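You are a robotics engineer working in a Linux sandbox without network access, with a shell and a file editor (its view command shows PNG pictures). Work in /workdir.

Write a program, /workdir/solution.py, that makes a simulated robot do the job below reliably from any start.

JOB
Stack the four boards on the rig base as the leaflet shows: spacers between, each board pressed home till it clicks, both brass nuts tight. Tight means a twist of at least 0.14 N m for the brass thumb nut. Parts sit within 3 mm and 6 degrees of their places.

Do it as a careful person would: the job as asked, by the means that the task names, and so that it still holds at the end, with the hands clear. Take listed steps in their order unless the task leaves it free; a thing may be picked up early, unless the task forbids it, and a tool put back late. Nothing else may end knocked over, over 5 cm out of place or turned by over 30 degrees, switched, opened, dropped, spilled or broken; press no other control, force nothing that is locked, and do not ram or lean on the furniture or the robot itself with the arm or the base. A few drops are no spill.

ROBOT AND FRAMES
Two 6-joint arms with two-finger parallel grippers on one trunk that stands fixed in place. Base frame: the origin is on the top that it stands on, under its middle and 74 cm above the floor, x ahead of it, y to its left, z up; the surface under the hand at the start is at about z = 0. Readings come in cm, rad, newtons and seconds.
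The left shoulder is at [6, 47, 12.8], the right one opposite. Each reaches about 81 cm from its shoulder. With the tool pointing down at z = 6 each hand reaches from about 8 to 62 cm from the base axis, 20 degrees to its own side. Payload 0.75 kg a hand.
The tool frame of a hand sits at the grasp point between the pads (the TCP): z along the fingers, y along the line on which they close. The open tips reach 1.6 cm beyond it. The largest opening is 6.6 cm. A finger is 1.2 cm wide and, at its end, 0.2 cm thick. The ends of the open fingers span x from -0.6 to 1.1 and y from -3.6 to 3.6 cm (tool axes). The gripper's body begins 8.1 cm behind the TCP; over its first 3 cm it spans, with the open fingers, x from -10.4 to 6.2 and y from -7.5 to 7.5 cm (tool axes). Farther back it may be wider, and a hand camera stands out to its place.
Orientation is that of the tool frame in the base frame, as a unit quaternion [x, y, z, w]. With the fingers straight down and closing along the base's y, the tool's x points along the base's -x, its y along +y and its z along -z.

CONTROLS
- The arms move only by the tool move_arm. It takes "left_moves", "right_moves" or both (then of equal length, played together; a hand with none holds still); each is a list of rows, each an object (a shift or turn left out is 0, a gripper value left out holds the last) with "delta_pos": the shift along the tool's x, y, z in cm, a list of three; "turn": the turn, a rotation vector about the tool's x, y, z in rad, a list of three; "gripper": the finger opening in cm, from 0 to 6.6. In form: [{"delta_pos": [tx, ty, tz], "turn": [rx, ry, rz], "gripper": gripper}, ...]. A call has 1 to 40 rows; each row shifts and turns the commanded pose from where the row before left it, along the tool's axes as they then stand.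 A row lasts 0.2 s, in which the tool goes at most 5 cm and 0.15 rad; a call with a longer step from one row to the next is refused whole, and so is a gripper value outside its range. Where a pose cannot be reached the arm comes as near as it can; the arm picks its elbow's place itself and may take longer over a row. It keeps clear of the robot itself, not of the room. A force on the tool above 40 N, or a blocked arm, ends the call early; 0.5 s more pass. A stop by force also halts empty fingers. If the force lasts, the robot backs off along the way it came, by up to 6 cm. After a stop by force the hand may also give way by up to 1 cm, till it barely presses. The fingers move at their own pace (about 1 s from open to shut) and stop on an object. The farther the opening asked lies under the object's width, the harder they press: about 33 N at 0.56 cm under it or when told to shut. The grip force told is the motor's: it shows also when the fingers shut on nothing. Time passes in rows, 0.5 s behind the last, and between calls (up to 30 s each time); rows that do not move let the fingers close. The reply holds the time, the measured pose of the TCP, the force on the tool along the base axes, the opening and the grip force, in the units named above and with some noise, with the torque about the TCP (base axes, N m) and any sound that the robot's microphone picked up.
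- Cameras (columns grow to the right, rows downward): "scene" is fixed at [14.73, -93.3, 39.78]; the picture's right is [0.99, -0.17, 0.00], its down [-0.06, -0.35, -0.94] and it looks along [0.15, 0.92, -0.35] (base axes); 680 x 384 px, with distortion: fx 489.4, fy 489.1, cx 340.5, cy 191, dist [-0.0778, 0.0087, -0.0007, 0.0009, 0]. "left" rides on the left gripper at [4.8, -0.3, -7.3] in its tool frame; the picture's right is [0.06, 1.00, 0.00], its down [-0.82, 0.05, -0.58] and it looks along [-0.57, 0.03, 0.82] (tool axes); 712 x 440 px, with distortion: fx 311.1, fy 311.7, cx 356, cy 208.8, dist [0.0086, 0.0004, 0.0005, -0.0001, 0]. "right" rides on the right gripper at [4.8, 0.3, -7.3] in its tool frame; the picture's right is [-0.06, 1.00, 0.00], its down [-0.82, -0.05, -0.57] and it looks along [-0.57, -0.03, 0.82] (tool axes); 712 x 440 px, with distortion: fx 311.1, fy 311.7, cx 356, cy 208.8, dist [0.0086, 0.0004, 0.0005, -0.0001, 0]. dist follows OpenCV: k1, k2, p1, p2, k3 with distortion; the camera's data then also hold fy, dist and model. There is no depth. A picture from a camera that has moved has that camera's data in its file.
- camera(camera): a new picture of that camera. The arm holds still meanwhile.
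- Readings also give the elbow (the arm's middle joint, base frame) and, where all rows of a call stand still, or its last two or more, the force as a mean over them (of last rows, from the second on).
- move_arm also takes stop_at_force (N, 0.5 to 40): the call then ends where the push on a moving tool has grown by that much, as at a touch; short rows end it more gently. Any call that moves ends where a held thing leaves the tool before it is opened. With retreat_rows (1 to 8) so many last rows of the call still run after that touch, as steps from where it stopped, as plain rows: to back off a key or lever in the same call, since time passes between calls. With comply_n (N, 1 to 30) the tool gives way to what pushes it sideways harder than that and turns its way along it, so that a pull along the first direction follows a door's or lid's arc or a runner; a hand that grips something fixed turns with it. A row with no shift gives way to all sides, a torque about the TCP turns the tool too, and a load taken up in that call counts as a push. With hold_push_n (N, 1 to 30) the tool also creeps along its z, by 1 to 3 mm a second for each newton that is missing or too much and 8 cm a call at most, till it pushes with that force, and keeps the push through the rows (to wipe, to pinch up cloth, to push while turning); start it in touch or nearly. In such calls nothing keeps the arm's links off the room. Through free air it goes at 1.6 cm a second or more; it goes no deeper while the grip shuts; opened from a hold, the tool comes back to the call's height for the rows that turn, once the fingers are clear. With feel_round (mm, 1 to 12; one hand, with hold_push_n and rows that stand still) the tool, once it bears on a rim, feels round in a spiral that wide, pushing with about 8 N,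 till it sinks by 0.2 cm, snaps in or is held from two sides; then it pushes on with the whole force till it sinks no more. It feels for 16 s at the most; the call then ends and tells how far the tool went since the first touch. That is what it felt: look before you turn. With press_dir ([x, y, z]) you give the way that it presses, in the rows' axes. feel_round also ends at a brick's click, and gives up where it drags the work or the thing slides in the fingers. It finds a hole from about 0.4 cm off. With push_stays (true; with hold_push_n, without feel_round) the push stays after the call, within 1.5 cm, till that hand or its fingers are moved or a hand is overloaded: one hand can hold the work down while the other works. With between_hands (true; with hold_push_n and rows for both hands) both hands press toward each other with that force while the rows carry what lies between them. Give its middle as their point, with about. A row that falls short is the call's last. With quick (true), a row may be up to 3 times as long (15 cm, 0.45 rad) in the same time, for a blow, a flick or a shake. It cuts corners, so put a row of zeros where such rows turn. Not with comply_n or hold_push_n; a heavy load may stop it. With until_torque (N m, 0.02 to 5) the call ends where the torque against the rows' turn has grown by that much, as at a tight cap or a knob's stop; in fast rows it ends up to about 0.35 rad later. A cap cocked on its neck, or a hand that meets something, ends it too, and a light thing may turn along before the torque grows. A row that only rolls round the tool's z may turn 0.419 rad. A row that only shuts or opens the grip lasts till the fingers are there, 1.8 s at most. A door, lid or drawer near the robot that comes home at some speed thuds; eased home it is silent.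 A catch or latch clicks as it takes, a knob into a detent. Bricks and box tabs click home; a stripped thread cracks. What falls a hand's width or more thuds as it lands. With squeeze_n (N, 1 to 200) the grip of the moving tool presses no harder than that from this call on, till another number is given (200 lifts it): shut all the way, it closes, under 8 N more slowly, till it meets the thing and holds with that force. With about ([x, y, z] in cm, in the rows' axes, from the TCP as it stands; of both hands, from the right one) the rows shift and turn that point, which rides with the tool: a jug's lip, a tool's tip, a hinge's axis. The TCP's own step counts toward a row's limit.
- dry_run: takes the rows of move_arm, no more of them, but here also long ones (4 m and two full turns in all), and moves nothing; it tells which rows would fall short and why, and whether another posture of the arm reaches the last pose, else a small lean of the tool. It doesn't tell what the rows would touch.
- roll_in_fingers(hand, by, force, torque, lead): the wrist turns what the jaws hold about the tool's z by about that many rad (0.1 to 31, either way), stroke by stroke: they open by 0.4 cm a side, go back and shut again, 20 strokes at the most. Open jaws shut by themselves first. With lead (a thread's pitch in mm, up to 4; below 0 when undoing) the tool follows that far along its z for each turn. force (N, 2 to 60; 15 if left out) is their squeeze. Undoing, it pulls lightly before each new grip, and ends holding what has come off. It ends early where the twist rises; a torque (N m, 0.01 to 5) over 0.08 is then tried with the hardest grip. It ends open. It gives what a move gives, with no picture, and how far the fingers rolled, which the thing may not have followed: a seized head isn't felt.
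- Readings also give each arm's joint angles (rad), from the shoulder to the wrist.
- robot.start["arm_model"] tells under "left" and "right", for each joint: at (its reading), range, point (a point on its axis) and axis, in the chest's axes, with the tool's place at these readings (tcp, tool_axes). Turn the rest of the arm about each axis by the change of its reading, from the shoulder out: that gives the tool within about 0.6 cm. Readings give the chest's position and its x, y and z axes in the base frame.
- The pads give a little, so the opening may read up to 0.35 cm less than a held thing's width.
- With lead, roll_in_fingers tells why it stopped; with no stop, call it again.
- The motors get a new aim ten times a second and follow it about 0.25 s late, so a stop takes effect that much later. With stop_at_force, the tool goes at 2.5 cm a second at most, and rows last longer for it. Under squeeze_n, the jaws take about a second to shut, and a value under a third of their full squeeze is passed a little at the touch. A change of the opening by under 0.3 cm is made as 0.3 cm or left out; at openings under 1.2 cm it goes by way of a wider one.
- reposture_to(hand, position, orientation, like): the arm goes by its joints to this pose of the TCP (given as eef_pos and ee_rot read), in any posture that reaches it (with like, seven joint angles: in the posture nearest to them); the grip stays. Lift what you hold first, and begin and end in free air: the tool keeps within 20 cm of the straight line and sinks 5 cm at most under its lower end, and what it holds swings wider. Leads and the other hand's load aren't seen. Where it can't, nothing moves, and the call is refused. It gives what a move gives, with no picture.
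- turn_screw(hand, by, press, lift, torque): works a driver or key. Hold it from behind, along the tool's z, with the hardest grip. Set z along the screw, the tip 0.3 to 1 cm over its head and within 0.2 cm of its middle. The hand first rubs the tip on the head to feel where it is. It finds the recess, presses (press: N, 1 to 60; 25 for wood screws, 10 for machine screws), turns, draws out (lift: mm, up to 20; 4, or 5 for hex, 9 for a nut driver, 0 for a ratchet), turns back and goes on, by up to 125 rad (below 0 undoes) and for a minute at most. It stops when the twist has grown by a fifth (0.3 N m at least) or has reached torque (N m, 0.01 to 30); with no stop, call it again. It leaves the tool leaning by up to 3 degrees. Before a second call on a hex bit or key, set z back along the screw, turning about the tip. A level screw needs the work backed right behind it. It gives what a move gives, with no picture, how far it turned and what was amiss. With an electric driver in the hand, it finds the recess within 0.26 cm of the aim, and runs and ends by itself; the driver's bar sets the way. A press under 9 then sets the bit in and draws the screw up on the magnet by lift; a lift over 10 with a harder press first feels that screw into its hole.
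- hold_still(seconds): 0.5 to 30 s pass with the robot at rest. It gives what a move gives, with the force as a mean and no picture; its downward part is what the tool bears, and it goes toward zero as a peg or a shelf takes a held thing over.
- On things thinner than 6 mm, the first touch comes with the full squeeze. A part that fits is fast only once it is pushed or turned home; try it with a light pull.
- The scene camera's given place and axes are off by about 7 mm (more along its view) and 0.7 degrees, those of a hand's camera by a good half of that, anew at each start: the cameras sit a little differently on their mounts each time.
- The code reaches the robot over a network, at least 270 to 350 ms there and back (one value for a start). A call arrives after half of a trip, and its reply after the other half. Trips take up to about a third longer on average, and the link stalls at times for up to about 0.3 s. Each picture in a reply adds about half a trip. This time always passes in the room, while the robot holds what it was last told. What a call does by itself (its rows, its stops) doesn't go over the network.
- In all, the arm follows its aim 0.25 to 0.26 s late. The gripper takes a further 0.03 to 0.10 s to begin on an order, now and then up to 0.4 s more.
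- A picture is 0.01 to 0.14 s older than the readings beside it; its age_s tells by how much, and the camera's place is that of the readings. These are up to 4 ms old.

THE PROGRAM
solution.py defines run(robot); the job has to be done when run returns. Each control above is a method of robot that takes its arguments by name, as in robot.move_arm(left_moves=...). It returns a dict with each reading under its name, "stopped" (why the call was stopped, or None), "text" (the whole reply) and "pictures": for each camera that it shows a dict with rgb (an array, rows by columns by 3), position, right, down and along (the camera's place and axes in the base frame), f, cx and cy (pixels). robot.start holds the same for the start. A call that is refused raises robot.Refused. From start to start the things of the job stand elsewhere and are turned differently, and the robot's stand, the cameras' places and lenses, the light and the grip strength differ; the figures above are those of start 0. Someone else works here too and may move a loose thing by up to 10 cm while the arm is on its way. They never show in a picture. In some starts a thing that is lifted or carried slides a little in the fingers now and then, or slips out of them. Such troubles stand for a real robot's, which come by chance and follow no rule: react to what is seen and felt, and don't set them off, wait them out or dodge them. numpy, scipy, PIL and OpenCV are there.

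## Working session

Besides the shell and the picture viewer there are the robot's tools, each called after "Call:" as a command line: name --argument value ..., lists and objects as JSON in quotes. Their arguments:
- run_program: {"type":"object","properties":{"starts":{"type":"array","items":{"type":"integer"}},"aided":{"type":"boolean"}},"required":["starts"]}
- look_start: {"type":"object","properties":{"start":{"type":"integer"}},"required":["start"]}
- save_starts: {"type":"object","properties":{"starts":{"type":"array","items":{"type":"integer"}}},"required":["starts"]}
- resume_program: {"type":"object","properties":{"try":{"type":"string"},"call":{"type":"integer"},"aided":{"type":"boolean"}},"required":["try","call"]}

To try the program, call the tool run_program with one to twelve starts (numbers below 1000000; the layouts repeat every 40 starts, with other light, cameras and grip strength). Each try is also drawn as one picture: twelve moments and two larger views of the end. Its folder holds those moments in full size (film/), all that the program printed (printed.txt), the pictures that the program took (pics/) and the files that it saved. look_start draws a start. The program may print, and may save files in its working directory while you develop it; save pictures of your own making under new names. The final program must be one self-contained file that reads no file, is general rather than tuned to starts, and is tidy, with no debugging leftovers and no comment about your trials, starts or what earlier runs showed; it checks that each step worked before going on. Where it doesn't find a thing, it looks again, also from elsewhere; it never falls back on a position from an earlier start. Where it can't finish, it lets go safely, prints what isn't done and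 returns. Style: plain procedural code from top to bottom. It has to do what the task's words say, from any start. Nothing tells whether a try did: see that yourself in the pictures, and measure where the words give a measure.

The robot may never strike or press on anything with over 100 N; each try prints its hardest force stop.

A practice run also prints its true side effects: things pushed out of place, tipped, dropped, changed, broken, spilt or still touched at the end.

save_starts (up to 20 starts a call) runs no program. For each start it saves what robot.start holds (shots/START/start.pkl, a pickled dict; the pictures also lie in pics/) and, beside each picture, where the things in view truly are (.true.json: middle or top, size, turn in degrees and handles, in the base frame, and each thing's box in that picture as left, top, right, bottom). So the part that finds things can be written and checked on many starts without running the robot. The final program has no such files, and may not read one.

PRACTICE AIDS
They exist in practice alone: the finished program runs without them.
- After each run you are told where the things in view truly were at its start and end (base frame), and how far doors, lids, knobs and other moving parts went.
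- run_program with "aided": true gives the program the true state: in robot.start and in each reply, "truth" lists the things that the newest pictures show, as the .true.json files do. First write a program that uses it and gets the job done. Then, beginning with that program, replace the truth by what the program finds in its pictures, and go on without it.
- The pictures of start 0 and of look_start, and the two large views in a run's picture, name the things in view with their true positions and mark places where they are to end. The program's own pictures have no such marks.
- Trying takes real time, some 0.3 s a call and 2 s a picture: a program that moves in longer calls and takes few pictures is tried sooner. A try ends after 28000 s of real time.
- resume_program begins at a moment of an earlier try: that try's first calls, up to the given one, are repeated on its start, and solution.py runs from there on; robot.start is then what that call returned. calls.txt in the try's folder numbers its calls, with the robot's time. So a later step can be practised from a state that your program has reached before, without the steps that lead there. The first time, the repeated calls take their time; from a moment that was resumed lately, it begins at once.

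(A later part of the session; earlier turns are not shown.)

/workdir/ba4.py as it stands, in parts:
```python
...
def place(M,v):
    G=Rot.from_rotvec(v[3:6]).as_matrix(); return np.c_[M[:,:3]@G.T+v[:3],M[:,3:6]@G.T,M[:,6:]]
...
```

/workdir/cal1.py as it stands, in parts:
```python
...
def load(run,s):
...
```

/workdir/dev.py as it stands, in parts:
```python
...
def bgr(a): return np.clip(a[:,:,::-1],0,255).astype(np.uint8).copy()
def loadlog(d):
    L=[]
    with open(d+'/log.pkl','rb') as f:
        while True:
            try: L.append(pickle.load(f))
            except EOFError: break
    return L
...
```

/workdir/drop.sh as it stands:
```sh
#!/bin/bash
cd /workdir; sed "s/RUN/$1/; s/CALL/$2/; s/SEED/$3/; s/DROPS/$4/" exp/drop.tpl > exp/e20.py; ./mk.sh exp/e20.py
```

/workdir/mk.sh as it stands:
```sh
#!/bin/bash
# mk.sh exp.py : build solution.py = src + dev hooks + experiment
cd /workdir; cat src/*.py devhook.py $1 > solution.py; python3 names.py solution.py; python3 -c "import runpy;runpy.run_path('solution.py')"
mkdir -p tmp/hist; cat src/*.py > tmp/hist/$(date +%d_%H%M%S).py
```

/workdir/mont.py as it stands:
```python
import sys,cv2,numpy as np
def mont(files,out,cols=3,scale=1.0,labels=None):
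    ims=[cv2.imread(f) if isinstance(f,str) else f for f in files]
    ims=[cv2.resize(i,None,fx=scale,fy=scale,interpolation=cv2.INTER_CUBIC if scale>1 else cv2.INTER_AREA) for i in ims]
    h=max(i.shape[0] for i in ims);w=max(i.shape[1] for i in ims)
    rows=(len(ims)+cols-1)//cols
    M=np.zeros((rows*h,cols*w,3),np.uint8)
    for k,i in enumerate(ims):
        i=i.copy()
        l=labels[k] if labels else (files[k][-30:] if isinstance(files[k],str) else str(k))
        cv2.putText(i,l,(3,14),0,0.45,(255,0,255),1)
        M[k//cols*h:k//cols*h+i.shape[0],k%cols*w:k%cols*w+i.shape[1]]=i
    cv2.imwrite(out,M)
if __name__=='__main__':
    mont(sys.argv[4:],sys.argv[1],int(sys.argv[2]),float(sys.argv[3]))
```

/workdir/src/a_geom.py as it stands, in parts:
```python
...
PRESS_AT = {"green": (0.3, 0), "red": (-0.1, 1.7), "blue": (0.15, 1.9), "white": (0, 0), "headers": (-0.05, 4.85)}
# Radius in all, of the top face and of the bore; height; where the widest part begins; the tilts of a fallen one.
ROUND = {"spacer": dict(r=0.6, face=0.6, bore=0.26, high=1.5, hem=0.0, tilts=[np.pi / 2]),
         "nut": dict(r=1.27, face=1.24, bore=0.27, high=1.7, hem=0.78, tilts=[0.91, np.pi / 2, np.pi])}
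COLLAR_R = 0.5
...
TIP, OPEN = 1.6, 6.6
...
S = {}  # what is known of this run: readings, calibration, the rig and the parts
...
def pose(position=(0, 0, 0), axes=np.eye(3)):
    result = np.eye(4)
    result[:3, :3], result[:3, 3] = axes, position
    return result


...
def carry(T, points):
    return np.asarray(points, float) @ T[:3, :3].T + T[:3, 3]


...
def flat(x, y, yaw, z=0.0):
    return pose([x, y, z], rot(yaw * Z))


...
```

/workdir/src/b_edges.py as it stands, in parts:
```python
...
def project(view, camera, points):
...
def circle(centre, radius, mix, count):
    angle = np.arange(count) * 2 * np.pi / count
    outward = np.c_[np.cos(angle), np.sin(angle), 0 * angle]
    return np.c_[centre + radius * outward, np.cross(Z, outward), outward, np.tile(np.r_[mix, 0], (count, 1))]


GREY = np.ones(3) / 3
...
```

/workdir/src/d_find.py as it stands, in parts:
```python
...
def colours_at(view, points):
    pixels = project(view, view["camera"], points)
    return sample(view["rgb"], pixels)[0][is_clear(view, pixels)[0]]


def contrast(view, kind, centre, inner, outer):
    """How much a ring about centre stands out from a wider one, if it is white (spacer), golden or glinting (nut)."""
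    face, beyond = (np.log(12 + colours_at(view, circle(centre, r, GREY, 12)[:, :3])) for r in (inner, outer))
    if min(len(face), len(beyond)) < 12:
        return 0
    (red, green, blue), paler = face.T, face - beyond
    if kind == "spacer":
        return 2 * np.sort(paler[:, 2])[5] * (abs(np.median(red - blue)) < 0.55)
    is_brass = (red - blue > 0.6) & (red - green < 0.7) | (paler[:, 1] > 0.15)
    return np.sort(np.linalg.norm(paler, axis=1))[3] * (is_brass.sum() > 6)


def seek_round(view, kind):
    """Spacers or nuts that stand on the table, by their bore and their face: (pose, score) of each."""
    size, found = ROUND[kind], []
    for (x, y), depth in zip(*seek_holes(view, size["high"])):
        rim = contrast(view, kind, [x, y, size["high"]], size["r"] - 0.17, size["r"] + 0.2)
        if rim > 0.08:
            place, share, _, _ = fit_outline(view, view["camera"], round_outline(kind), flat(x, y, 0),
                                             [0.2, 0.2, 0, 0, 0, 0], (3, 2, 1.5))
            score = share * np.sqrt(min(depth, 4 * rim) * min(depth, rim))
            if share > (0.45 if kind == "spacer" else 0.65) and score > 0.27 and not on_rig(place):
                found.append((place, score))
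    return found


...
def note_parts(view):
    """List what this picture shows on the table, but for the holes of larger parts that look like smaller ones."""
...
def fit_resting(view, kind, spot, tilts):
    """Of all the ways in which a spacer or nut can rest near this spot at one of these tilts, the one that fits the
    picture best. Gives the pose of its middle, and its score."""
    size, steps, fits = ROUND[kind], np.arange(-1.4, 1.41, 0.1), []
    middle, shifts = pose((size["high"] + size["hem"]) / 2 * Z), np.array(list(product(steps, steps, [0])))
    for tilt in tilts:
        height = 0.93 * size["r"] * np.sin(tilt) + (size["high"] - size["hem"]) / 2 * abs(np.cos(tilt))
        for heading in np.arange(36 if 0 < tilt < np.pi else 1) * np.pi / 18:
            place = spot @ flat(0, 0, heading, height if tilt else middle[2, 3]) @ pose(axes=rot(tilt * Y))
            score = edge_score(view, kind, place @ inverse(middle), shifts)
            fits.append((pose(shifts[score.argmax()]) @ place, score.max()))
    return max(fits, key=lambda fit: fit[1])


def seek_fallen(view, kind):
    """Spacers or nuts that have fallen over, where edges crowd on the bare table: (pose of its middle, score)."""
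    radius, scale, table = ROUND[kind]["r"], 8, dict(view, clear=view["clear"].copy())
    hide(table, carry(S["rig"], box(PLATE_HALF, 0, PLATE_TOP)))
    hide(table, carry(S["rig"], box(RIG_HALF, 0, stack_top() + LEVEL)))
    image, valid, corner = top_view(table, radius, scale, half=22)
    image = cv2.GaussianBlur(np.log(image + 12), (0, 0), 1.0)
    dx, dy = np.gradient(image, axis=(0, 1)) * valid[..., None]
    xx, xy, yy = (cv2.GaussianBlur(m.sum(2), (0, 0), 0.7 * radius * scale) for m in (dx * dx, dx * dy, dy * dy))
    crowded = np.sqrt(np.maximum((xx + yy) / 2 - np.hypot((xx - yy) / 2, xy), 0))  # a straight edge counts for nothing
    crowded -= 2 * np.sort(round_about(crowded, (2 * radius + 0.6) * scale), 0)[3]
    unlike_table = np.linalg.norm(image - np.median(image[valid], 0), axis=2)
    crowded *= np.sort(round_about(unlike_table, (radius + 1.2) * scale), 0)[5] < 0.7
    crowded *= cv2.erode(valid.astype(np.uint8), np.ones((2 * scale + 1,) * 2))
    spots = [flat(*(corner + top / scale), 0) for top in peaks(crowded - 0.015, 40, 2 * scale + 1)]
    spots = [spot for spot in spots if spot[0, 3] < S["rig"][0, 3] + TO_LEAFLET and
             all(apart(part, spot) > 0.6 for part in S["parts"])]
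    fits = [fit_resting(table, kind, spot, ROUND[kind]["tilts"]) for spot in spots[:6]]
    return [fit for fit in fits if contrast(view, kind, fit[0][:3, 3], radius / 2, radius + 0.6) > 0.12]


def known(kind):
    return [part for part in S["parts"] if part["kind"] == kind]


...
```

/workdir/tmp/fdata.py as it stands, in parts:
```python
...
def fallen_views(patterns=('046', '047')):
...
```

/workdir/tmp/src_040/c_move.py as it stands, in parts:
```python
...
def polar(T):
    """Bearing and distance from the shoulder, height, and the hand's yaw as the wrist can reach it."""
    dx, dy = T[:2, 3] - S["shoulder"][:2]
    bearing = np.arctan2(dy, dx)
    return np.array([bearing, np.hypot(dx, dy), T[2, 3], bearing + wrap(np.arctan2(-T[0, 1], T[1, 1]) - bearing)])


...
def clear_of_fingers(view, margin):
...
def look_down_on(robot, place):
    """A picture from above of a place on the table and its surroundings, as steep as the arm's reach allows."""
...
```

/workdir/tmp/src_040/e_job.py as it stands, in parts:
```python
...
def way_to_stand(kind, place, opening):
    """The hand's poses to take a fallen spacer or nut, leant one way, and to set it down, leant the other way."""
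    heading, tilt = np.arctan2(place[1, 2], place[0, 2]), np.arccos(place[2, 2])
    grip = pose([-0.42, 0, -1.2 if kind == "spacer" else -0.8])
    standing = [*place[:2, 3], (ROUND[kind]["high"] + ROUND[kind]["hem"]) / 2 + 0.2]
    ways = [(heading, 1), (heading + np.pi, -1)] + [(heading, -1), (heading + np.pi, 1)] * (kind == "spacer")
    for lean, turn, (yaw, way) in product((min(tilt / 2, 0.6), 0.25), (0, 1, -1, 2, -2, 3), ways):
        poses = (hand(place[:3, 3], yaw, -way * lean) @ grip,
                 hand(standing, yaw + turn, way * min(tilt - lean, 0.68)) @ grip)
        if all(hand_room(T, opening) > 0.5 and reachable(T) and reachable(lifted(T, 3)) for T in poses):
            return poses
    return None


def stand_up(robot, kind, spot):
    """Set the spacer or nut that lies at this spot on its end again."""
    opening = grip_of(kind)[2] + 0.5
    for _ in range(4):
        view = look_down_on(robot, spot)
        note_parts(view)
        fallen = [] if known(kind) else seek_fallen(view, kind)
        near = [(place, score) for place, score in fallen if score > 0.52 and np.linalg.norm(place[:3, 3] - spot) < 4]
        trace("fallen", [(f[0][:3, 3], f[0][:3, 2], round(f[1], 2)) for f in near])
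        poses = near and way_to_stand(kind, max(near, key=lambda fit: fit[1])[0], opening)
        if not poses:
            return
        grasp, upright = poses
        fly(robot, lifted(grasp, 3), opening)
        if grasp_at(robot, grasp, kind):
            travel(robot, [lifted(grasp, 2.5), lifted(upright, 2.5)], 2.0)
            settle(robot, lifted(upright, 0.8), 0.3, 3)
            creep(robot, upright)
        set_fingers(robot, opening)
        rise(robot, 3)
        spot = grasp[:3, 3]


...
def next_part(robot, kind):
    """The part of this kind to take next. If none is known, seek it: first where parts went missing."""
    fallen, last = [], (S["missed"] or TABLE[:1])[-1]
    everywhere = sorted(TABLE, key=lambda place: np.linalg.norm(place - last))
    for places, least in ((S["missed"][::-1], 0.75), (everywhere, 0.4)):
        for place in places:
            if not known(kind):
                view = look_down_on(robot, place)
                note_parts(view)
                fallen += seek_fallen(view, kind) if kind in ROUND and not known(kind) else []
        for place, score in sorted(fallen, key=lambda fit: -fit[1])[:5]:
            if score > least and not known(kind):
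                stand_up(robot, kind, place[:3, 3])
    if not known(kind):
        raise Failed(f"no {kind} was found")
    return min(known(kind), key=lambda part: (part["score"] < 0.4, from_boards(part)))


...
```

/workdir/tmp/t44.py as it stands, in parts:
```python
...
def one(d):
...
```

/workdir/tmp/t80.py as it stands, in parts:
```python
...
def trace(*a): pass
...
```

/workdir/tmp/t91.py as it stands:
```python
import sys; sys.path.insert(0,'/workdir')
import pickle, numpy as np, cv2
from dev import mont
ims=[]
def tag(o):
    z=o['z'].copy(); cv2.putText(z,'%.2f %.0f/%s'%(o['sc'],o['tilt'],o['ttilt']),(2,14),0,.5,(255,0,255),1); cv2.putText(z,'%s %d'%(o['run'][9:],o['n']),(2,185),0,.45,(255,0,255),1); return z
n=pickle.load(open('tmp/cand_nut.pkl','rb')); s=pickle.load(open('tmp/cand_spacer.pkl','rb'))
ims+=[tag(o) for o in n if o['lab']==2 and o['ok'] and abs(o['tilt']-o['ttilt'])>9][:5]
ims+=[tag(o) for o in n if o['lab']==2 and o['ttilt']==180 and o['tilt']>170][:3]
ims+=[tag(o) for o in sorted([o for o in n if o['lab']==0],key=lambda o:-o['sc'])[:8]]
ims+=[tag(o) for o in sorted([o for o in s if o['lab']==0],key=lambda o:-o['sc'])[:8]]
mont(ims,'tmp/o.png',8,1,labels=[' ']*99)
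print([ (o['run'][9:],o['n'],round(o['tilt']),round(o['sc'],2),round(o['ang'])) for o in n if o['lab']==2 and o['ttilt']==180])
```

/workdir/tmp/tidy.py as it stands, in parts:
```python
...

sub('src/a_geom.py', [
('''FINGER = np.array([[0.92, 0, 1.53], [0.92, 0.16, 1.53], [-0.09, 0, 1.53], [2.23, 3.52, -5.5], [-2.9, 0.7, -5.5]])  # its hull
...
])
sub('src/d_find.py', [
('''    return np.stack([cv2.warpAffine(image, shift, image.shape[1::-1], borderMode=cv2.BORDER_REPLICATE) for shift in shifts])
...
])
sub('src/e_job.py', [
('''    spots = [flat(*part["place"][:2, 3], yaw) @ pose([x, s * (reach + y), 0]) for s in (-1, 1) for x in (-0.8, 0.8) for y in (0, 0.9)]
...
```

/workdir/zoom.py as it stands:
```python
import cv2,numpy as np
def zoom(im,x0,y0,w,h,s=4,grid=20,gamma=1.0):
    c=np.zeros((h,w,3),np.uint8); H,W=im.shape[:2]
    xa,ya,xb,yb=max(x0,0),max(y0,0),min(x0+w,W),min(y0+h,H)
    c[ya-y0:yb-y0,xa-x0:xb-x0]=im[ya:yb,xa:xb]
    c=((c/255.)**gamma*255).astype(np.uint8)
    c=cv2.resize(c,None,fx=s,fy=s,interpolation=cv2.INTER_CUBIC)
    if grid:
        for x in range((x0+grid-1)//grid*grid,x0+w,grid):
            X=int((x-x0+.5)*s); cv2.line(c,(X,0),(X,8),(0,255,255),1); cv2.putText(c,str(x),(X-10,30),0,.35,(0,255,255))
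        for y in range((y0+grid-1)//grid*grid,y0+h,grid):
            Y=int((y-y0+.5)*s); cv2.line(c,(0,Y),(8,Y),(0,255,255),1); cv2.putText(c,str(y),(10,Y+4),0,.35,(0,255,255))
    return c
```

```bash
cd /workdir; python3 - <<'EOF'
p='src/a_geom.py'; s=open(p).read()
s=s.replace("where the widest part begins; the tilts of a fallen one.","where the widest part begins; its tilts at rest.")
s=s.replace("tilts=[np.pi / 2]","tilts=[0, np.pi / 2]").replace("tilts=[0.91, np.pi / 2, np.pi]","tilts=[0, 0.91, np.pi / 2, np.pi]")
open(p,'w').write(s)
p='src/d_find.py'; s=open(p).read()
s=s.replace('''                found.append((place, score))
    return found
''','''                found.append((place, score))
    return [fit for fit in found if kind == "spacer" or fit_resting(view, kind, fit[0], [0, np.pi])[0][2, 2] > 0]
''')
s=s.replace('''fits the
    picture best. Gives the pose of its middle, and its score."""''','''fits the
    picture best; in doubt it stands upright. Gives the pose of its middle, and its score."""''')
s=s.replace("@ place, score.max()))","@ place, score.max() + 0.02 * (tilt == 0)))")
s=s.replace('''    return [fit for fit in fits if contrast(view, kind, fit[0][:3, 3], radius / 2, radius + 0.6) > 0.12]
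''','''    return [(place, score) for place, score in fits
            if score > 0.6 and place[2, 2] < 0.9 and contrast(view, kind, place[:3, 3], radius / 2, radius + 0.6) > 0.1]
''')
open(p,'w').write(s)
p='src/e_job.py'; s=open(p).read()
s=s.replace('''    grip = pose([-0.42, 0, -1.2 if kind == "spacer" else -0.8])
''','''    grip = pose([-0.42, 0, min(0.8, place[2, 3] - 0.16) - TIP])
''')
s=s.replace('''    ways = [(heading, 1), (heading + np.pi, -1)] + [(heading, -1), (heading + np.pi, 1)] * (kind == "spacer")
''','''    ways = [(heading, 1), (heading + np.pi, -1)] + [(heading, -1), (heading + np.pi, 1)] * (kind == "spacer")
    if tilt > 3:  # upside down, it can be taken from any side; this turn lays it on its edge, the next stands it up
        ways = product(polar(place)[0] + np.array([0, 0.8, -0.8, 1.6, -1.6]), (1, -1))
''')
old=s[s.index('    for _ in range(4):\n        view = look_down_on(robot, spot)'):s.index('        trace("fallen"')]
new='''    for aside in (0, 3, -3, 0, 3, -3):
        view = look_down_on(robot, spot + aside * Y)
        note_parts(view)
        fallen = [] if known(kind) else seek_fallen(view, kind)
        near = [(place, score) for place, score in fallen if np.linalg.norm(place[:3, 3] - spot) < 5]
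'''
s=s.replace(old,new)
s=s.replace('((S["missed"][::-1], 0.75), (everywhere, 0.4))','((S["missed"][::-1], 0.75), (everywhere, 0.6))')
open(p,'w').write(s)
EOF
export OMP_NUM_THREADS=1; (python3 tmp/t90.py nut > tmp/n.txt 2>&1; python3 tmp/t94.py 0 >> tmp/n.txt 2>&1 ) & (python3 tmp/t90.py spacer > tmp/s.txt 2>&1;  python3 tmp/t94.py 1 >> tmp/s.txt 2>&1); wait; cat tmp/n.txt tmp/s.txt; python3 tmp/t91.py; python3 -c "
import pickle
print([(o['run'],o['n']) for o in pickle.load(open('tmp/cand_nut.pkl','rb')) if o['lab']==3])"
```

```text
nut 0 14 [0.6  0.62 0.66 0.71 0.76 0.82 0.85]
nut 1 2 [0.62 0.62 0.62 0.62 0.62 0.63 0.63]
nut 2 84 [0.67 0.76 0.86 0.95 1.   1.   1.  ]
nut 3 9 [0. 0. 0. 0. 0. 0. 0.]
wrong tilt [('047_start2521', 104, 90, 52, np.float64(0.81), np.True_, 42), ('047_start2644', 97, 52, 180, np.float64(0.77), np.True_, 39), ('047_start2644', 103, 52, 180, np.float64(0.91), np.True_, 26), ('047_start2808', 136, 90, 52, np.float64(0.83), np.True_, 43), ('047_start2808', 136, 90, 52, np.float64(0.85), np.True_, 43), ('047_start2808', 140, 52, 180, np.float64(0.67), np.False_, 53)]
[(('nut', 'new', 'listed'), 76), (('nut', 'old', 'listed'), 67), (('spacer', 'new', 'covered'), 39), (('spacer', 'new', 'listed'), 203), (('spacer', 'old', 'covered'), 39), (('spacer', 'old', 'listed'), 203)]
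[[1.02 1.02 1.   0.99 1.   0.98 1.   0.96 1.   1.02 1.02 0.98 1.01]
 [0.89 0.91 0.86 0.83 0.87 0.85 0.86 0.81 0.85 0.89 0.87 0.89 0.91]]
spacer 0 2 [0.72 0.72 0.73 0.75 0.77 0.77 0.78]
spacer 1 7 [0.78 0.78 0.81 0.83 0.84 0.85 0.85]
spacer 2 91 [0.64 0.7  0.78 0.85 0.92 0.96 0.98]
spacer 3 9 [0. 0. 0. 0. 0. 0. 0.]
wrong tilt []
[(('nut', 'new', 'listed'), 70), (('nut', 'old', 'listed'), 65), (('spacer', 'new', 'covered'), 27), (('spacer', 'new', 'listed'), 228), (('spacer', 'old', 'covered'), 27), (('spacer', 'old', 'listed'), 228)]
[[1.02 0.99 1.   1.   1.   0.99 1.01 0.99 0.99 1.01 1.01 1.  ]
 [0.91 0.83 0.86 0.87 0.89 0.85 0.88 0.86 0.87 0.88 0.89 0.89]]
[('2644', 93, 180, np.float64(0.96), 26), ('2644', 97, 52, np.float64(0.77), 39), ('2644', 99, 180, np.float64(0.92), 38), ('2644', 103, 52, np.float64(0.91), 26), ('2808', 102, 180, np.float64(0.85), 32), ('2808', 104, 180, np.float64(0.96), 10), ('2808', 112, 180, np.float64(0.83), 31), ('2808', 114, 180, np.float64(0.92), 11), ('2808', 116, 180, np.float64(0.98), 17), ('2808', 118, 180, np.float64(0.98), 15), ('2808', 120, 180, np.float64(0.99), 19), ('2808', 122, 180, np.float64(0.98), 33), ('2808', 126, 180, np.float64(0.94), 49), ('2808', 130, 180, np.float64(0.84), 27), ('2808', 132, 180, np.float64(0.83), 38), ('2808', 140, 52, np.float64(0.67), 53), ('2849', 95, 180, np.float64(1.0), 21)]
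[('047_start1166', 96), ('047_start2521', 124), ('047_start2521', 128), ('047_start2644', 103), ('047_start2808', 106), ('047_start2808', 108), ('047_start2808', 108), ('047_start2808', 138), ('047_start2849', 97)]
```

View /workdir/tmp/o.png

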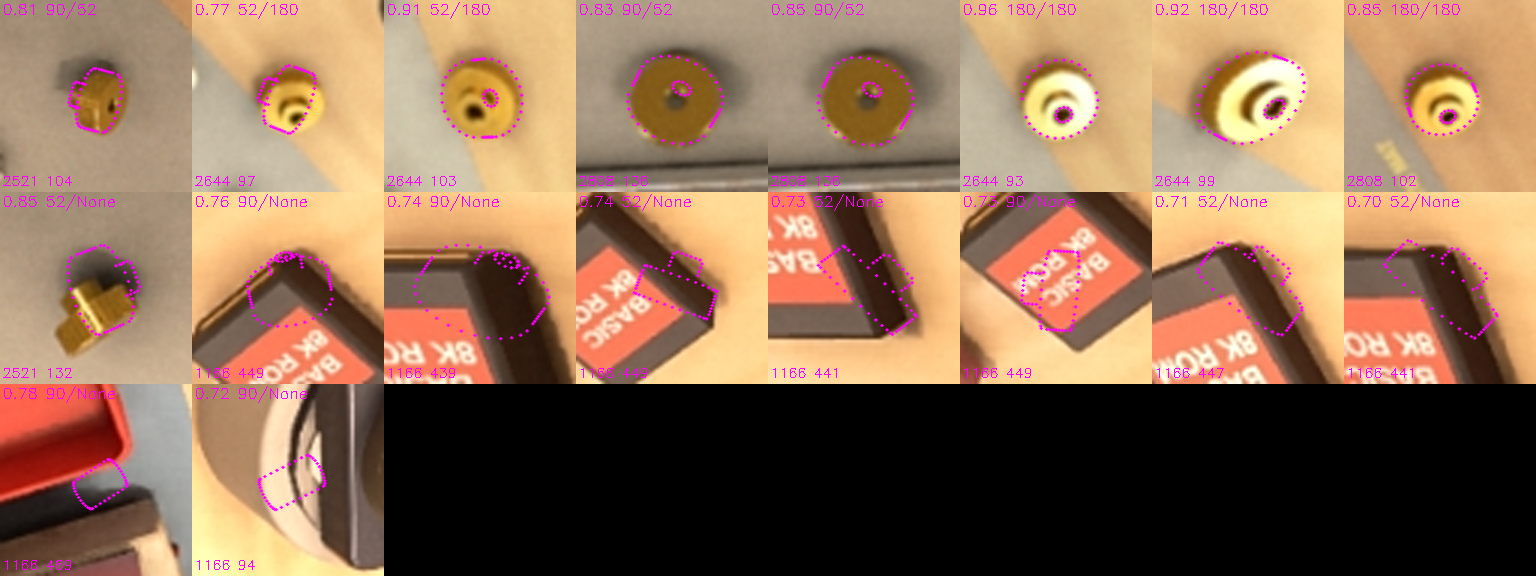

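```bash
cd /workdir; python3 - <<'EOF'
p='src/d_find.py'; s=open(p).read()
old=s[s.index('def contrast('):s.index('def seek_round')]
new='''def contrast(view, kind, place, inner, outer):
    """How much a ring on a part stands out from a level one round it, if it is white (spacer) or brass (nut)."""
    rings = carry(place, circle(0, inner, GREY, 12)[:, :3]), circle(place[:3, 3], outer, GREY, 12)[:, :3]
    face, beyond = (np.log(12 + colours_at(view, ring)) for ring in rings)
    if min(len(face), len(beyond)) < 12:
        return 0
    (red, green, blue), paler = face.T, face - np.median(beyond, 0)
    if kind == "spacer":
        return 2 * np.sort((face - beyond)[:, 2])[5] * (abs(np.median(red - blue)) < 0.55)
    golden, glinting = (red - blue > 0.6) & (red - green < 0.55) & (paler[:, 0] > -0.8), paler[:, 1] > 0.15
    return np.sort(np.linalg.norm(face - beyond, axis=1))[3] * ((golden | glinting).sum() > 7)


'''
s=s.replace(old,new)
s=s.replace('contrast(view, kind, [x, y, size["high"]], size["r"] - 0.17','contrast(view, kind, flat(x, y, 0, size["high"]), size["r"] - 0.17')
s=s.replace('contrast(view, kind, place[:3, 3], radius / 2, radius + 0.6) > 0.1]','contrast(view, kind, place, 0.6 * radius, radius + 0.6) > 0.1]')
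open(p,'w').write(s)
EOF
export OMP_NUM_THREADS=1; (python3 tmp/t90.py nut > tmp/n.txt 2>&1; python3 tmp/t94.py 0 >> tmp/n.txt 2>&1 ) & (python3 tmp/t90.py spacer > tmp/s.txt 2>&1;  python3 tmp/t94.py 1 >> tmp/s.txt 2>&1); wait; grep -v '^\[\[\|^ \[\|wrong' tmp/n.txt tmp/s.txt; python3 -c "
import pickle
for k in ('nut','spacer'):
  c=pickle.load(open(f'tmp/cand_{k}.pkl','rb'))
  print([(o['run'],o['n']) for o in c if o['lab']==3]); print([(o['run'],o['n'],o['lab'],round(float(o['sc']),2)) for o in c if o['lab']<2])"
```

```text
tmp/n.txt:nut 0 3 [0.6  0.61 0.67 0.73 0.74 0.74 0.75]
tmp/n.txt:nut 1 0 
tmp/n.txt:nut 2 82 [0.67 0.77 0.88 0.95 1.   1.   1.  ]
tmp/n.txt:nut 3 11 [0. 0. 0. 0. 0. 0. 0.]
tmp/n.txt:[(('nut', 'new', 'listed'), 76), (('nut', 'old', 'listed'), 67), (('spacer', 'new', 'covered'), 39), (('spacer', 'new', 'listed'), 203), (('spacer', 'old', 'covered'), 39), (('spacer', 'old', 'listed'), 203)]
tmp/s.txt:spacer 0 1 [0.78 0.78 0.78 0.78 0.78 0.78 0.78]
tmp/s.txt:spacer 1 7 [0.78 0.78 0.81 0.83 0.86 0.89 0.9 ]
tmp/s.txt:spacer 2 91 [0.64 0.7  0.78 0.85 0.92 0.96 0.98]
tmp/s.txt:spacer 3 9 [0. 0. 0. 0. 0. 0. 0.]
tmp/s.txt:[(('nut', 'new', 'listed'), 70), (('nut', 'old', 'listed'), 65), (('spacer', 'new', 'covered'), 27), (('spacer', 'new', 'listed'), 228), (('spacer', 'old', 'covered'), 27), (('spacer', 'old', 'listed'), 228)]
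[('046_start1166', 425), ('046_start1166', 477), ('047_start1166', 96), ('047_start2521', 124), ('047_start2521', 128), ('047_start2644', 103), ('047_start2808', 106), ('047_start2808', 108), ('047_start2808', 108), ('047_start2808', 138), ('047_start2849', 97)]
[('046_start1166', 443, 0, 0.6), ('046_start1166', 449, 0, 0.73), ('047_start2808', 128, 0, 0.75)]
[('047_start1166', 92), ('047_start2521', 106), ('047_start2521', 118), ('047_start2521', 118), ('047_start2644', 93), ('047_start2644', 97), ('047_start2644', 99), ('047_start2808', 102), ('047_start2808', 124)]
[('046_start1166', 423, 1, 0.78), ('046_start1166', 469, 0, 0.78), ('046_start1166', 477, 1, 0.79), ('046_start1166', 479, 1, 0.83), ('047_start2644', 93, 1, 0.83), ('047_start2644', 93, 1, 0.83), ('047_start2644', 103, 1, 0.84), ('047_start2849', 91, 1, 0.9)]
```

```bash
cd /workdir; cat > tmp/t96.py <<'EOF'
from fdata import *
ims=[]
for v, things in fallen_views(('046',)):
    for t in things:
        if t['kind']=='nut' and t['tilt']>10 and t['ok']:
            place,sc=fit_resting(v,'nut',flat(*t['p'][:2],0),ROUND['nut']['tilts'])
            face,beyond=(np.log(12+colours_at(v,r)) for r in (carry(place,circle(0,.76,GREY,12)[:,:3]),circle(place[:3,3],1.87,GREY,12)[:,:3]))
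            paler=face-np.median(beyond,0)
            print(v['n'],round(sc,2),round(dev.contrast(v,'nut',place,.76,1.87),2),'bg',np.exp(np.median(beyond,0))-12); print('  RB',face[:,0]-face[:,2]); print('  dG',paler[:,1]); print('  dB',paler[:,2]); print('  n',np.sort(np.linalg.norm(face-beyond,axis=1)))
EOF
python3 tmp/t96.py
```

```text
423 0.76 0.0 bg [248.67 192.74 128.49]
  RB [0.1  0.57 0.52 0.46 0.55 0.16 0.52 0.19 0.37 0.37 0.21 0.44]
  dG [ 0.26 -0.02 -0.06  0.04 -0.    0.24  0.06  0.26  0.19  0.19  0.26  0.12]
  dB [0.54 0.01 0.03 0.16 0.05 0.48 0.03 0.45 0.26 0.26 0.43 0.15]
  n [0.06 0.08 0.11 0.12 0.15 0.19 0.43 0.54 0.58 0.59 0.59 0.76]
425 0.71 0.0 bg [254.75 209.43 138.55]
  RB [0.05 0.61 0.67 0.64 0.47 0.04 0.28 0.4  0.59 0.6  0.42 0.22]
  dG [ 0.19 -0.13 -0.29 -0.26  0.    0.19  0.14  0.08 -0.01 -0.02  0.07  0.17]
  dB [ 0.53 -0.16 -0.29 -0.24  0.06  0.53  0.26  0.12 -0.09 -0.11  0.09  0.34]
  n [0.05 0.09 0.2  0.25 0.27 0.33 0.38 0.38 0.43 0.53 0.55 0.57]
427 0.83 0.36 bg [254.12 206.2  135.94]
  RB [0.86 0.95 1.15 1.22 1.09 0.41 0.9  0.36 0.7  0.62 0.37 0.42]
  dG [-0.06 -0.17 -0.24 -0.29 -0.25  0.12 -0.05  0.19  0.08  0.09  0.18  0.12]
  dB [-0.33 -0.47 -0.7  -0.8  -0.66  0.16 -0.38  0.23 -0.12 -0.05  0.22  0.15]
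  n [0.15 0.2  0.21 0.36 0.36 0.38 0.49 0.53 0.54 0.78 0.81 0.93]
431 0.84 0.52 bg [254.52 199.97 131.42]
  RB [1.1  1.5  1.37 1.2  1.22 0.89 1.34 0.89 0.4  0.41 1.03 1.05]
  dG [-0.05 -0.27 -0.2  -0.1  -0.13  0.06 -0.19  0.02  0.22  0.21  0.01 -0.06]
  dB [-0.49 -0.99 -0.82 -0.59 -0.66 -0.28 -0.8  -0.31  0.22  0.2  -0.41 -0.46]
  n [0.28 0.32 0.39 0.52 0.55 0.62 0.64 0.66 0.71 0.81 0.87 1.07]
439 0.91 0.41 bg [254.62 206.88 141.55]
  RB [1.47 1.93 1.76 1.46 1.11 0.26 0.67 0.16 0.19 0.13 0.75 0.64]
  dG [-0.33 -0.46 -0.43 -0.31 -0.15  0.2   0.03  0.19  0.2   0.19  0.07  0.05]
  dB [-1.07 -1.56 -1.37 -1.02 -0.58  0.3  -0.17  0.38  0.36  0.42 -0.21 -0.1 ]
  n [0.21 0.22 0.25 0.41 0.44 0.71 0.86 1.08 1.15 1.48 1.61 1.88]
477 0.76 0.24 bg [254.26 201.48 133.66]
  RB [0.07 0.43 0.52 0.42 0.31 0.11 0.43 0.25 0.43 0.45 0.28 0.39]
  dG [ 0.22  0.04 -0.1   0.    0.16  0.22  0.14  0.22  0.17  0.16  0.2   0.17]
  dB [ 0.53  0.12 -0.02  0.12  0.3   0.49  0.15  0.36  0.16  0.14  0.33  0.2 ]
  n [0.11 0.12 0.21 0.24 0.24 0.31 0.34 0.44 0.45 0.54 0.57 0.6 ]
479 0.79 0.19 bg [254.57 205.5  136.43]
  RB [0.05 0.46 0.66 0.6  0.61 0.11 0.4  0.19 0.32 0.31 0.24 0.35]
  dG [ 0.2   0.06 -0.15 -0.09 -0.07  0.2   0.1   0.21  0.2   0.2   0.2   0.15]
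  dB [ 0.54  0.11 -0.17 -0.06 -0.1   0.48  0.12  0.39  0.27  0.28  0.35  0.21]
  n [0.07 0.11 0.15 0.19 0.23 0.33 0.43 0.43 0.47 0.52 0.56 0.67]
```

```bash
cd /workdir; sed -i 's/golden, glinting = (red - blue > 0.6)/golden, glinting = (red - blue > 0.4)/' src/d_find.py
export OMP_NUM_THREADS=1; (python3 tmp/t90.py nut > tmp/n.txt 2>&1) & (python3 tmp/t94.py 0 > tmp/s.txt 2>&1;  python3 tmp/t94.py 1 >> tmp/s.txt 2>&1); wait; grep -v '^\[\[\|^ \[\|wrong' tmp/n.txt tmp/s.txt; python3 -c "
import pickle
for k in ('nut',):
  c=pickle.load(open(f'tmp/cand_{k}.pkl','rb'))
  print([(o['run'],o['n']) for o in c if o['lab']==3]); print([(o['run'],o['n'],o['lab'],round(float(o['sc']),2)) for o in c if o['lab']<2])"; ./drop.sh 037_start1166 411 3 6
```

```text
tmp/n.txt:nut 0 4 [0.6  0.61 0.65 0.7  0.74 0.74 0.75]
tmp/n.txt:nut 1 2 [0.62 0.62 0.62 0.62 0.62 0.63 0.63]
tmp/n.txt:nut 2 84 [0.67 0.76 0.86 0.95 1.   1.   1.  ]
tmp/n.txt:nut 3 9 [0. 0. 0. 0. 0. 0. 0.]
tmp/s.txt:[(('nut', 'new', 'listed'), 76), (('nut', 'old', 'listed'), 67), (('spacer', 'new', 'covered'), 39), (('spacer', 'new', 'listed'), 203), (('spacer', 'old', 'covered'), 39), (('spacer', 'old', 'listed'), 203)]
tmp/s.txt:[(('nut', 'new', 'listed'), 70), (('nut', 'old', 'listed'), 65), (('spacer', 'new', 'covered'), 27), (('spacer', 'new', 'listed'), 228), (('spacer', 'old', 'covered'), 27), (('spacer', 'old', 'listed'), 228)]
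[('047_start1166', 96), ('047_start2521', 124), ('047_start2521', 128), ('047_start2644', 103), ('047_start2808', 106), ('047_start2808', 108), ('047_start2808', 108), ('047_start2808', 138), ('047_start2849', 97)]
[('046_start1166', 443, 0, 0.6), ('046_start1166', 449, 0, 0.73), ('047_start2521', 118, 1, 0.63), ('047_start2521', 118, 1, 0.62), ('047_start2808', 128, 0, 0.75), ('047_start2808', 144, 0, 0.66)]
undefined: [] unused: ['copy', 'own', 'time']
```

Call:
resume_program --try "037_start1166" --call 411 --aided true

```text
start 1166: the program ran to its end; ended at 1204 s after 225 calls; force stops 0; side effects: none; picture: runs/048_start1166/film.png
truly, at the start (base frame, cm): nylon spacer middle [18.7, -18.7, 0.8], turned -65.0 degrees; nylon spacer middle [22.2, -30.9, 0.8], turned -102.0 degrees; nylon spacer middle [25.5, -8.4, 0.8], turned -99.0 degrees; nylon spacer middle [19.3, -29.8, 0.8], turned -108.0 degrees; nylon spacer middle [18.5, -11.5, 0.8], turned -23.0 degrees; nylon spacer middle [25.8, -30.4, 0.8], turned -114.0 degrees; nylon spacer middle [35.6, -11.2, 0.8], turned -96.0 degrees; nylon spacer middle [37.6, -46.3, 0.8], turned -71.0 degrees; green rig board middle [44.9, -40.6, 1.1], turned -82.0 degrees; red rig board middle [33.1, -2.1, 1.1], turned -99.0 degrees; blue rig board middle [34.3, -38.3, 1.1], turned -108.0 degrees; white rig board middle [46.3, -11.4, 1.1], turned -84.0 degrees; brass thumb nut middle [25.3, -19.4, 0.9], turned 161.0 degrees; brass thumb nut middle [24.5, -25.5, 0.9], turned -95.0 degrees; thumb nut middle [28.0, 36.2, 11.4], turned -90.0 degrees; processor card middle [28.0, 33.2, 6.6], turned -90.0 degrees
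truly, at the end (base frame, cm): nylon spacer middle [34.9, -26.2, 2.6], turned -73.0 degrees; green rig board middle [35.5, -22.0, 3.5], turned -90.0 degrees; red rig board middle [35.5, -22.0, 5.2], turned -90.0 degrees; blue rig board middle [35.5, -22.0, 6.9], turned -90.0 degrees; white rig board middle [35.5, -22.0, 8.6], turned -90.0 degrees; brass thumb nut middle [20.9, -22.2, 0.9], turned -4.0 degrees; brass thumb nut middle [34.9, -26.2, 9.5], turned -150.0 degrees; rig base middle [35.5, -22.0, 4.8], turned -90.0 degrees; thumb nut middle [28.0, 36.2, 11.4], turned -90.0 degrees; processor card middle [28.0, 33.2, 6.6], turned -90.0 degrees; card stand middle [27.0, 44.0, 2.2], turned -90.0 degrees; cage lid middle [28.0, 29.0, 11.5], turned -90.0 degrees; new card middle [28.0, 30.4, 6.6], turned -90.0 degrees; program card middle [28.0, 27.6, 6.6], turned -90.0 degrees; card cage middle [28.0, 29.0, 5.8], turned -90.0 degrees; serial card middle [28.0, 24.8, 6.6], turned -90.0 degrees
```

```bash
cd /workdir; grep '==\|stand_up\|MISSED\|!' runs/048*/trace.txt | cut -c1-200; ./drop.sh 037_start1083 402 5 8
```

```text
419 == PICKED after 8
424 == DROPPED from [ 17.22 -26.91   6.4 ] [([15.9, -27.5, 1.0], 52)] known 0
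426 stand_up nut t 782.7
451 == PICKED after 27
456 == DROPPED from [ 20.12 -31.15   6.92] [([21.1, -31.4, 1.0], 52)] known 0
458 stand_up nut t 841.4
483 == PICKED after 27
488 == DROPPED from [ 22.62 -17.25   4.09] [([22.0, -17.2, 0.9], 0)] known 1
496 == PICKED after 8
501 == DROPPED from [ 18.92 -19.83   4.89] [([19.2, -19.9, 1.0], 52)] known 0
503 stand_up nut t 928.1
526 == PICKED after 25
531 == DROPPED from [ 25.23 -18.88   6.46] [([22.8, -20.5, 0.9], 180)] known 0
581 stand_up nut t 1083.8
617 == PICKED after 86
622 == DROPPED from [ 21.54 -22.54   4.44] [([20.7, -22.0, 0.9], 0)] known 1
632 == PICKED after 10
undefined: [] unused: ['copy', 'own', 'time']
```

Call:
resume_program --try "037_start1083" --call 402 --aided true

```text
start 1083: the program ran to its end; ended at 912 s after 82 calls; force stops 0; side effects: none; picture: runs/049_start1083/film.png
truly, at the start (base frame, cm): nylon spacer middle [17.7, -17.0, 0.8], turned 66.0 degrees; nylon spacer middle [24.1, -33.2, 0.8], turned -101.0 degrees; nylon spacer middle [13.3, -14.7, 0.8], turned -16.0 degrees; nylon spacer middle [17.4, -22.8, 0.8], turned -34.0 degrees; nylon spacer middle [14.2, -7.7, 0.8], turned -103.0 degrees; nylon spacer middle [10.5, -29.7, 0.8], turned -118.0 degrees; nylon spacer middle [23.0, 3.1, 0.8], turned 173.0 degrees; nylon spacer middle [31.2, -32.7, 0.8], turned -124.0 degrees; green rig board middle [37.4, -40.4, 1.1], turned -80.0 degrees; red rig board middle [28.9, -5.1, 1.1], turned -86.0 degrees; blue rig board middle [27.1, -40.8, 1.1], turned -90.0 degrees; white rig board middle [38.8, -6.7, 1.1], turned -91.0 degrees; brass thumb nut middle [21.8, -17.7, 0.9], turned -65.0 degrees; brass thumb nut middle [21.8, -24.0, 0.9], turned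 -88.0 degrees; thumb nut middle [23.0, 36.2, 11.4], turned -90.0 degrees; processor card middle [23.0, 33.2, 6.6], turned -90.0 degrees
truly, at the end (base frame, cm): green rig board middle [30.6, -22.1, 3.5], turned -91.0 degrees; red rig board middle [30.6, -22.1, 5.2], turned -91.0 degrees; blue rig board middle [30.6, -22.1, 6.9], turned -91.0 degrees; white rig board middle [30.6, -22.1, 8.6], turned -91.0 degrees; brass thumb nut middle [29.9, -26.3, 9.5], turned -71.0 degrees; brass thumb nut middle [10.1, -13.6, 0.9], turned 78.0 degrees; thumb nut middle [23.0, 36.2, 11.4], turned -90.0 degrees; processor card middle [23.0, 33.2, 6.6], turned -90.0 degrees; cage lid middle [23.0, 29.0, 11.5], turned -90.0 degrees; card stand middle [22.0, 44.0, 2.2], turned -90.0 degrees; new card middle [23.0, 30.4, 6.6], turned -90.0 degrees; leaflet middle [59.0, 29.0, 13.3], turned -90.0 degrees; program card middle [23.0, 27.6, 6.6], turned -90.0 degrees; card cage middle [23.0, 29.0, 5.8], turned -90.0 degrees; rig base middle [30.6, -22.1, 4.8], turned -91.0 degrees; serial card middle [23.0, 24.8, 6.6], turned -90.0 degrees
```

```bash
cd /workdir; grep '==\|stand_up\|MISSED\|!\|fallen' runs/049*/trace.txt | cut -c1-200; cat > tmp/t97.py <<'EOF'
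import sys; sys.path.insert(0,'/workdir')
import dev; from dev import *
dev.trace = lambda *a: None
d = glob.glob(f'/workdir/runs/{sys.argv[1]}_*')[0]; lo, hi = map(int, sys.argv[2:4])
L = loadlog(d); truth = {e[1]: e[4]['truth'] for e in L if e[0] == 'call' and e[4].get('truth')}; ims = []
for e in L:
    if e[0] != 'view' or not lo <= e[1] <= hi: continue
    S.update(e[4]); v = dict(e[2]); v['rgb'] = cv2.imdecode(v['rgb'], 1).astype(np.float32); v['clear'] = clear_of_fingers(v, 5)
    for t in truth.get(e[1], []):
        if t['name'] == 'brass thumb nut' and t['centre'][2] < 3:
            p = np.array(t['centre']); u = project(v, v['camera'], p); ray = p - v['camera'][:3, 3]
            place, sc = fit_resting(v, 'nut', flat(*p[:2], 0), ROUND['nut']['tilts'])
            F = seek_fallen(v, 'nut')
            print(e[1], e[3], p, t['tilt'], 'ang', round(np.degrees(np.arccos(-ray[2] / np.linalg.norm(ray)))), 'fit', place[:3, 3], round(np.degrees(np.arccos(place[2, 2]))), round(sc, 2), 'c', round(dev.contrast(v, 'nut', place, .76, 1.87), 2), 'seek', [(f[0][:2, 3], round(float(f[1]), 2)) for f in F])
            if len(ims) < 8:
                z = zoom(bgr(v['rgb']), int(u[0]) - 60, int(u[1]) - 60, 120, 120, 3, 0); cv2.putText(z, str(e[1]), (2, 14), 0, .5, (255, 0, 255), 1); ims.append(z)
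if ims: mont(ims, '/workdir/tmp/o.png', 4, 1, labels=[' '] * 99)
EOF
export OMP_NUM_THREADS=1; python3 tmp/t97.py 048 528 584;  python3 tmp/t97.py 049 402 490
```

```text
408 == PICKED after 6
413 == DROPPED from [ 21.24 -16.49   5.55] [([21.9, -16.6, 1.0], 52)] known 0
415 stand_up nut t 777.4
   417 fallen [(array([ 21.11, -16.66,   1.21]), array([-0.78, -0.14,  0.61]), np.float64(0.99)), (array([ 21.11, -16.66,   1.21]), array([-0.78, -0.14,  0.61]), np.float64(0.99))]
   432 fallen []
439 == PICKED after 26
444 == DROPPED from [ 10.66 -13.04   5.96] [([10.1, -13.6, 0.9], 0)] known 0
   454 MISSED nut F [1.1, 1.7, 3.8] Tz -0.02
   458 MISSED nut F [-0.2, 2.0, 2.4] Tz 0.01
   462 MISSED nut F [1.3, 1.0, 4.1] Tz -0.04
   466 MISSED nut F [0.0, 0.8, 3.5] Tz 0.05
   470 MISSED nut F [0.5, 2.2, 2.8] Tz 0.09
   474 MISSED nut F [0.2, 1.1, 3.0] Tz 0.02
   478 MISSED nut F [0.3, 1.4, 2.6] Tz 0.0
   482 MISSED nut F [1.3, 1.2, 4.1] Tz 0.06
== FAIL not be picked up")
531 put_on [ 22.8 -20.5   0.9] 180 ang 7 fit [ 23.4  -20.6    0.46] 180 0.99 c 0.91 seek [(array([-0.55, -1.01]), 0.6)]
533 next_part [ 22.8 -20.5   0.9] 180 ang 7 fit [ 23.3  -20.6    0.46] 180 0.99 c 0.87 seek [(array([ 0.16, -0.76]), 0.63)]
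535 next_part [ 22.8 -20.5   0.9] 180 ang 14 fit [ 24.1  -19.1    1.24] 0 0.03 c 0 seek []
537 next_part [ 22.8 -20.5   0.9] 180 ang 21 fit [ 23.4  -20.6    0.46] 180 0.95 c 0.6 seek [(array([ 23.34, -20.59]), 0.94)]
539 next_part [ 22.8 -20.5   0.9] 180 ang 18 fit [ 23.3  -20.6    0.46] 180 0.96 c 0.5 seek [(array([ 23.37, -20.63]), 0.98)]
541 next_part [ 22.8 -20.5   0.9] 180 ang 26 fit [ 23.4  -20.6    0.46] 180 1.0 c 1.24 seek [(array([ 23.33, -20.53]), 0.99)]
543 next_part [ 22.8 -20.5   0.9] 180 ang 20 fit [ 21.4  -21.9    1.24] 0 0.02 c 0 seek []
404 pick [ 21.8 -24.    0.9] 0 ang 16 fit [ 21.2  -24.1    1.24] 0 0.99 c 1.06 seek []
413 put_on [ 21.9 -16.6   1. ] 52 ang 19 fit [ 21.   -16.6    1.21] 52 1.0 c 0.75 seek [(array([ 21.06, -16.59]), 0.99), (array([ 21.06, -16.66]), 0.99)]
415 next_part [ 21.9 -16.6   1. ] 52 ang 18 fit [ 21.1  -16.6    1.21] 52 0.98 c 0.7 seek [(array([ 21.04, -16.63]), 0.99), (array([ 21.02, -16.63]), 0.98)]
417 stand_up [ 21.9 -16.6   1. ] 52 ang 12 fit [ 21.1  -16.7    1.21] 52 0.99 c 0.78 seek [(array([ 21.11, -16.66]), 0.99), (array([ 21.11, -16.66]), 0.99)]
432 stand_up [ 21.7 -16.7   0.9] 0 ang 9 fit [ 21.2  -16.7    1.24] 0 1.0 c 0.67 seek []
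434 pick [ 21.7 -16.7   0.9] 0 ang 17 fit [ 21.1  -16.7    1.24] 0 0.99 c 1.02 seek []
444 put_on [ 10.1 -13.6   0.9] 0 ang 7 fit [  9.5  -13.6    1.24] 0 0.76 c 0 seek []
446 next_part [ 10.1 -13.6   0.9] 0 ang 7 fit [  9.5  -13.5    0.46] 180 0.41 c 0 seek []
448 next_part [ 10.1 -13.6   0.9] 0 ang 13 fit [ 10.7  -12.3    1.18] 90 0.2 c 0 seek []
450 next_part [ 10.1 -13.6   0.9] 0 ang 15 fit [  8.7  -15.     1.24] 0 0.02 c 0 seek []
452 next_part [ 10.1 -13.6   0.9] 0 ang 23 fit [  9.4  -13.6    1.24] 0 0.82 c 0.42 seek []
454 pick [ 10.1 -13.6   0.9] 0 ang 14 fit [  9.5  -13.6    1.24] 0 1.0 c 0.73 seek []
456 pick [ 10.1 -13.6   0.9] 0 ang 12 fit [  9.5  -13.5    1.24] 0 0.99 c 0.67 seek []
458 pick [ 10.1 -13.6   0.9] 0 ang 14 fit [  9.5  -13.6    1.24] 0 1.0 c 0.7 seek []
460 pick [ 10.1 -13.6   0.9] 0 ang 12 fit [  9.5  -13.5    1.24] 0 1.0 c 0.65 seek [(array([2.71, 1.12]), 0.66)]
462 pick [ 10.1 -13.6   0.9] 0 ang 14 fit [  9.5  -13.6    1.24] 0 0.99 c 0.7 seek []
464 pick [ 10.1 -13.6   0.9] 0 ang 12 fit [  9.5  -13.6    1.24] 0 0.93 c 0.69 seek []
466 pick [ 10.1 -13.6   0.9] 0 ang 14 fit [  9.5  -13.6    1.24] 0 0.97 c 0.58 seek []
468 pick [ 10.1 -13.6   0.9] 0 ang 13 fit [  9.5  -13.5    1.24] 0 0.94 c 0.58 seek []
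470 pick [ 10.1 -13.6   0.9] 0 ang 13 fit [  9.5  -13.6    1.24] 0 1.0 c 0.71 seek []
472 pick [ 10.1 -13.6   0.9] 0 ang 12 fit [  9.5  -13.5    1.24] 0 1.01 c 0.7 seek []
474 pick [ 10.1 -13.6   0.9] 0 ang 14 fit [  9.5  -13.6    1.24] 0 1.01 c 0.69 seek []
476 pick [ 10.1 -13.6   0.9] 0 ang 12 fit [  9.5  -13.6    1.24] 0 0.98 c 0.7 seek []
478 pick [ 10.1 -13.6   0.9] 0 ang 14 fit [  9.5  -13.6    1.24] 0 0.99 c 0.68 seek []
480 pick [ 10.1 -13.6   0.9] 0 ang 12 fit [  9.5  -13.5    1.24] 0 0.99 c 0.69 seek []
482 pick [ 10.1 -13.6   0.9] 0 ang 14 fit [  9.5  -13.6    1.24] 0 1.01 c 0.7 seek []
484 pick [ 10.1 -13.6   0.9] 0 ang 12 fit [  9.5  -13.5    1.24] 0 0.99 c 0.67 seek []Traceback (most recent call last):
  File "/workdir/tmp/t97.py", line 16, in <module>
    z = zoom(bgr(v['rgb']), int(u[0]) - 60, int(u[1]) - 60, 120, 120, 3, 0); cv2.putText(z, str(e[1]), (2, 14), 0, .5, (255, 0, 255), 1); ims.append(z)
  File "/workdir/zoom.py", line 5, in zoom
    c[ya-y0:yb-y0,xa-x0:xb-x0]=im[ya:yb,xa:xb]
    ~^^^^^^^^^^^^^^^^^^^^^^^^^
ValueError: could not broadcast input array from shape (276,120,3) into shape (0,120,3)
```

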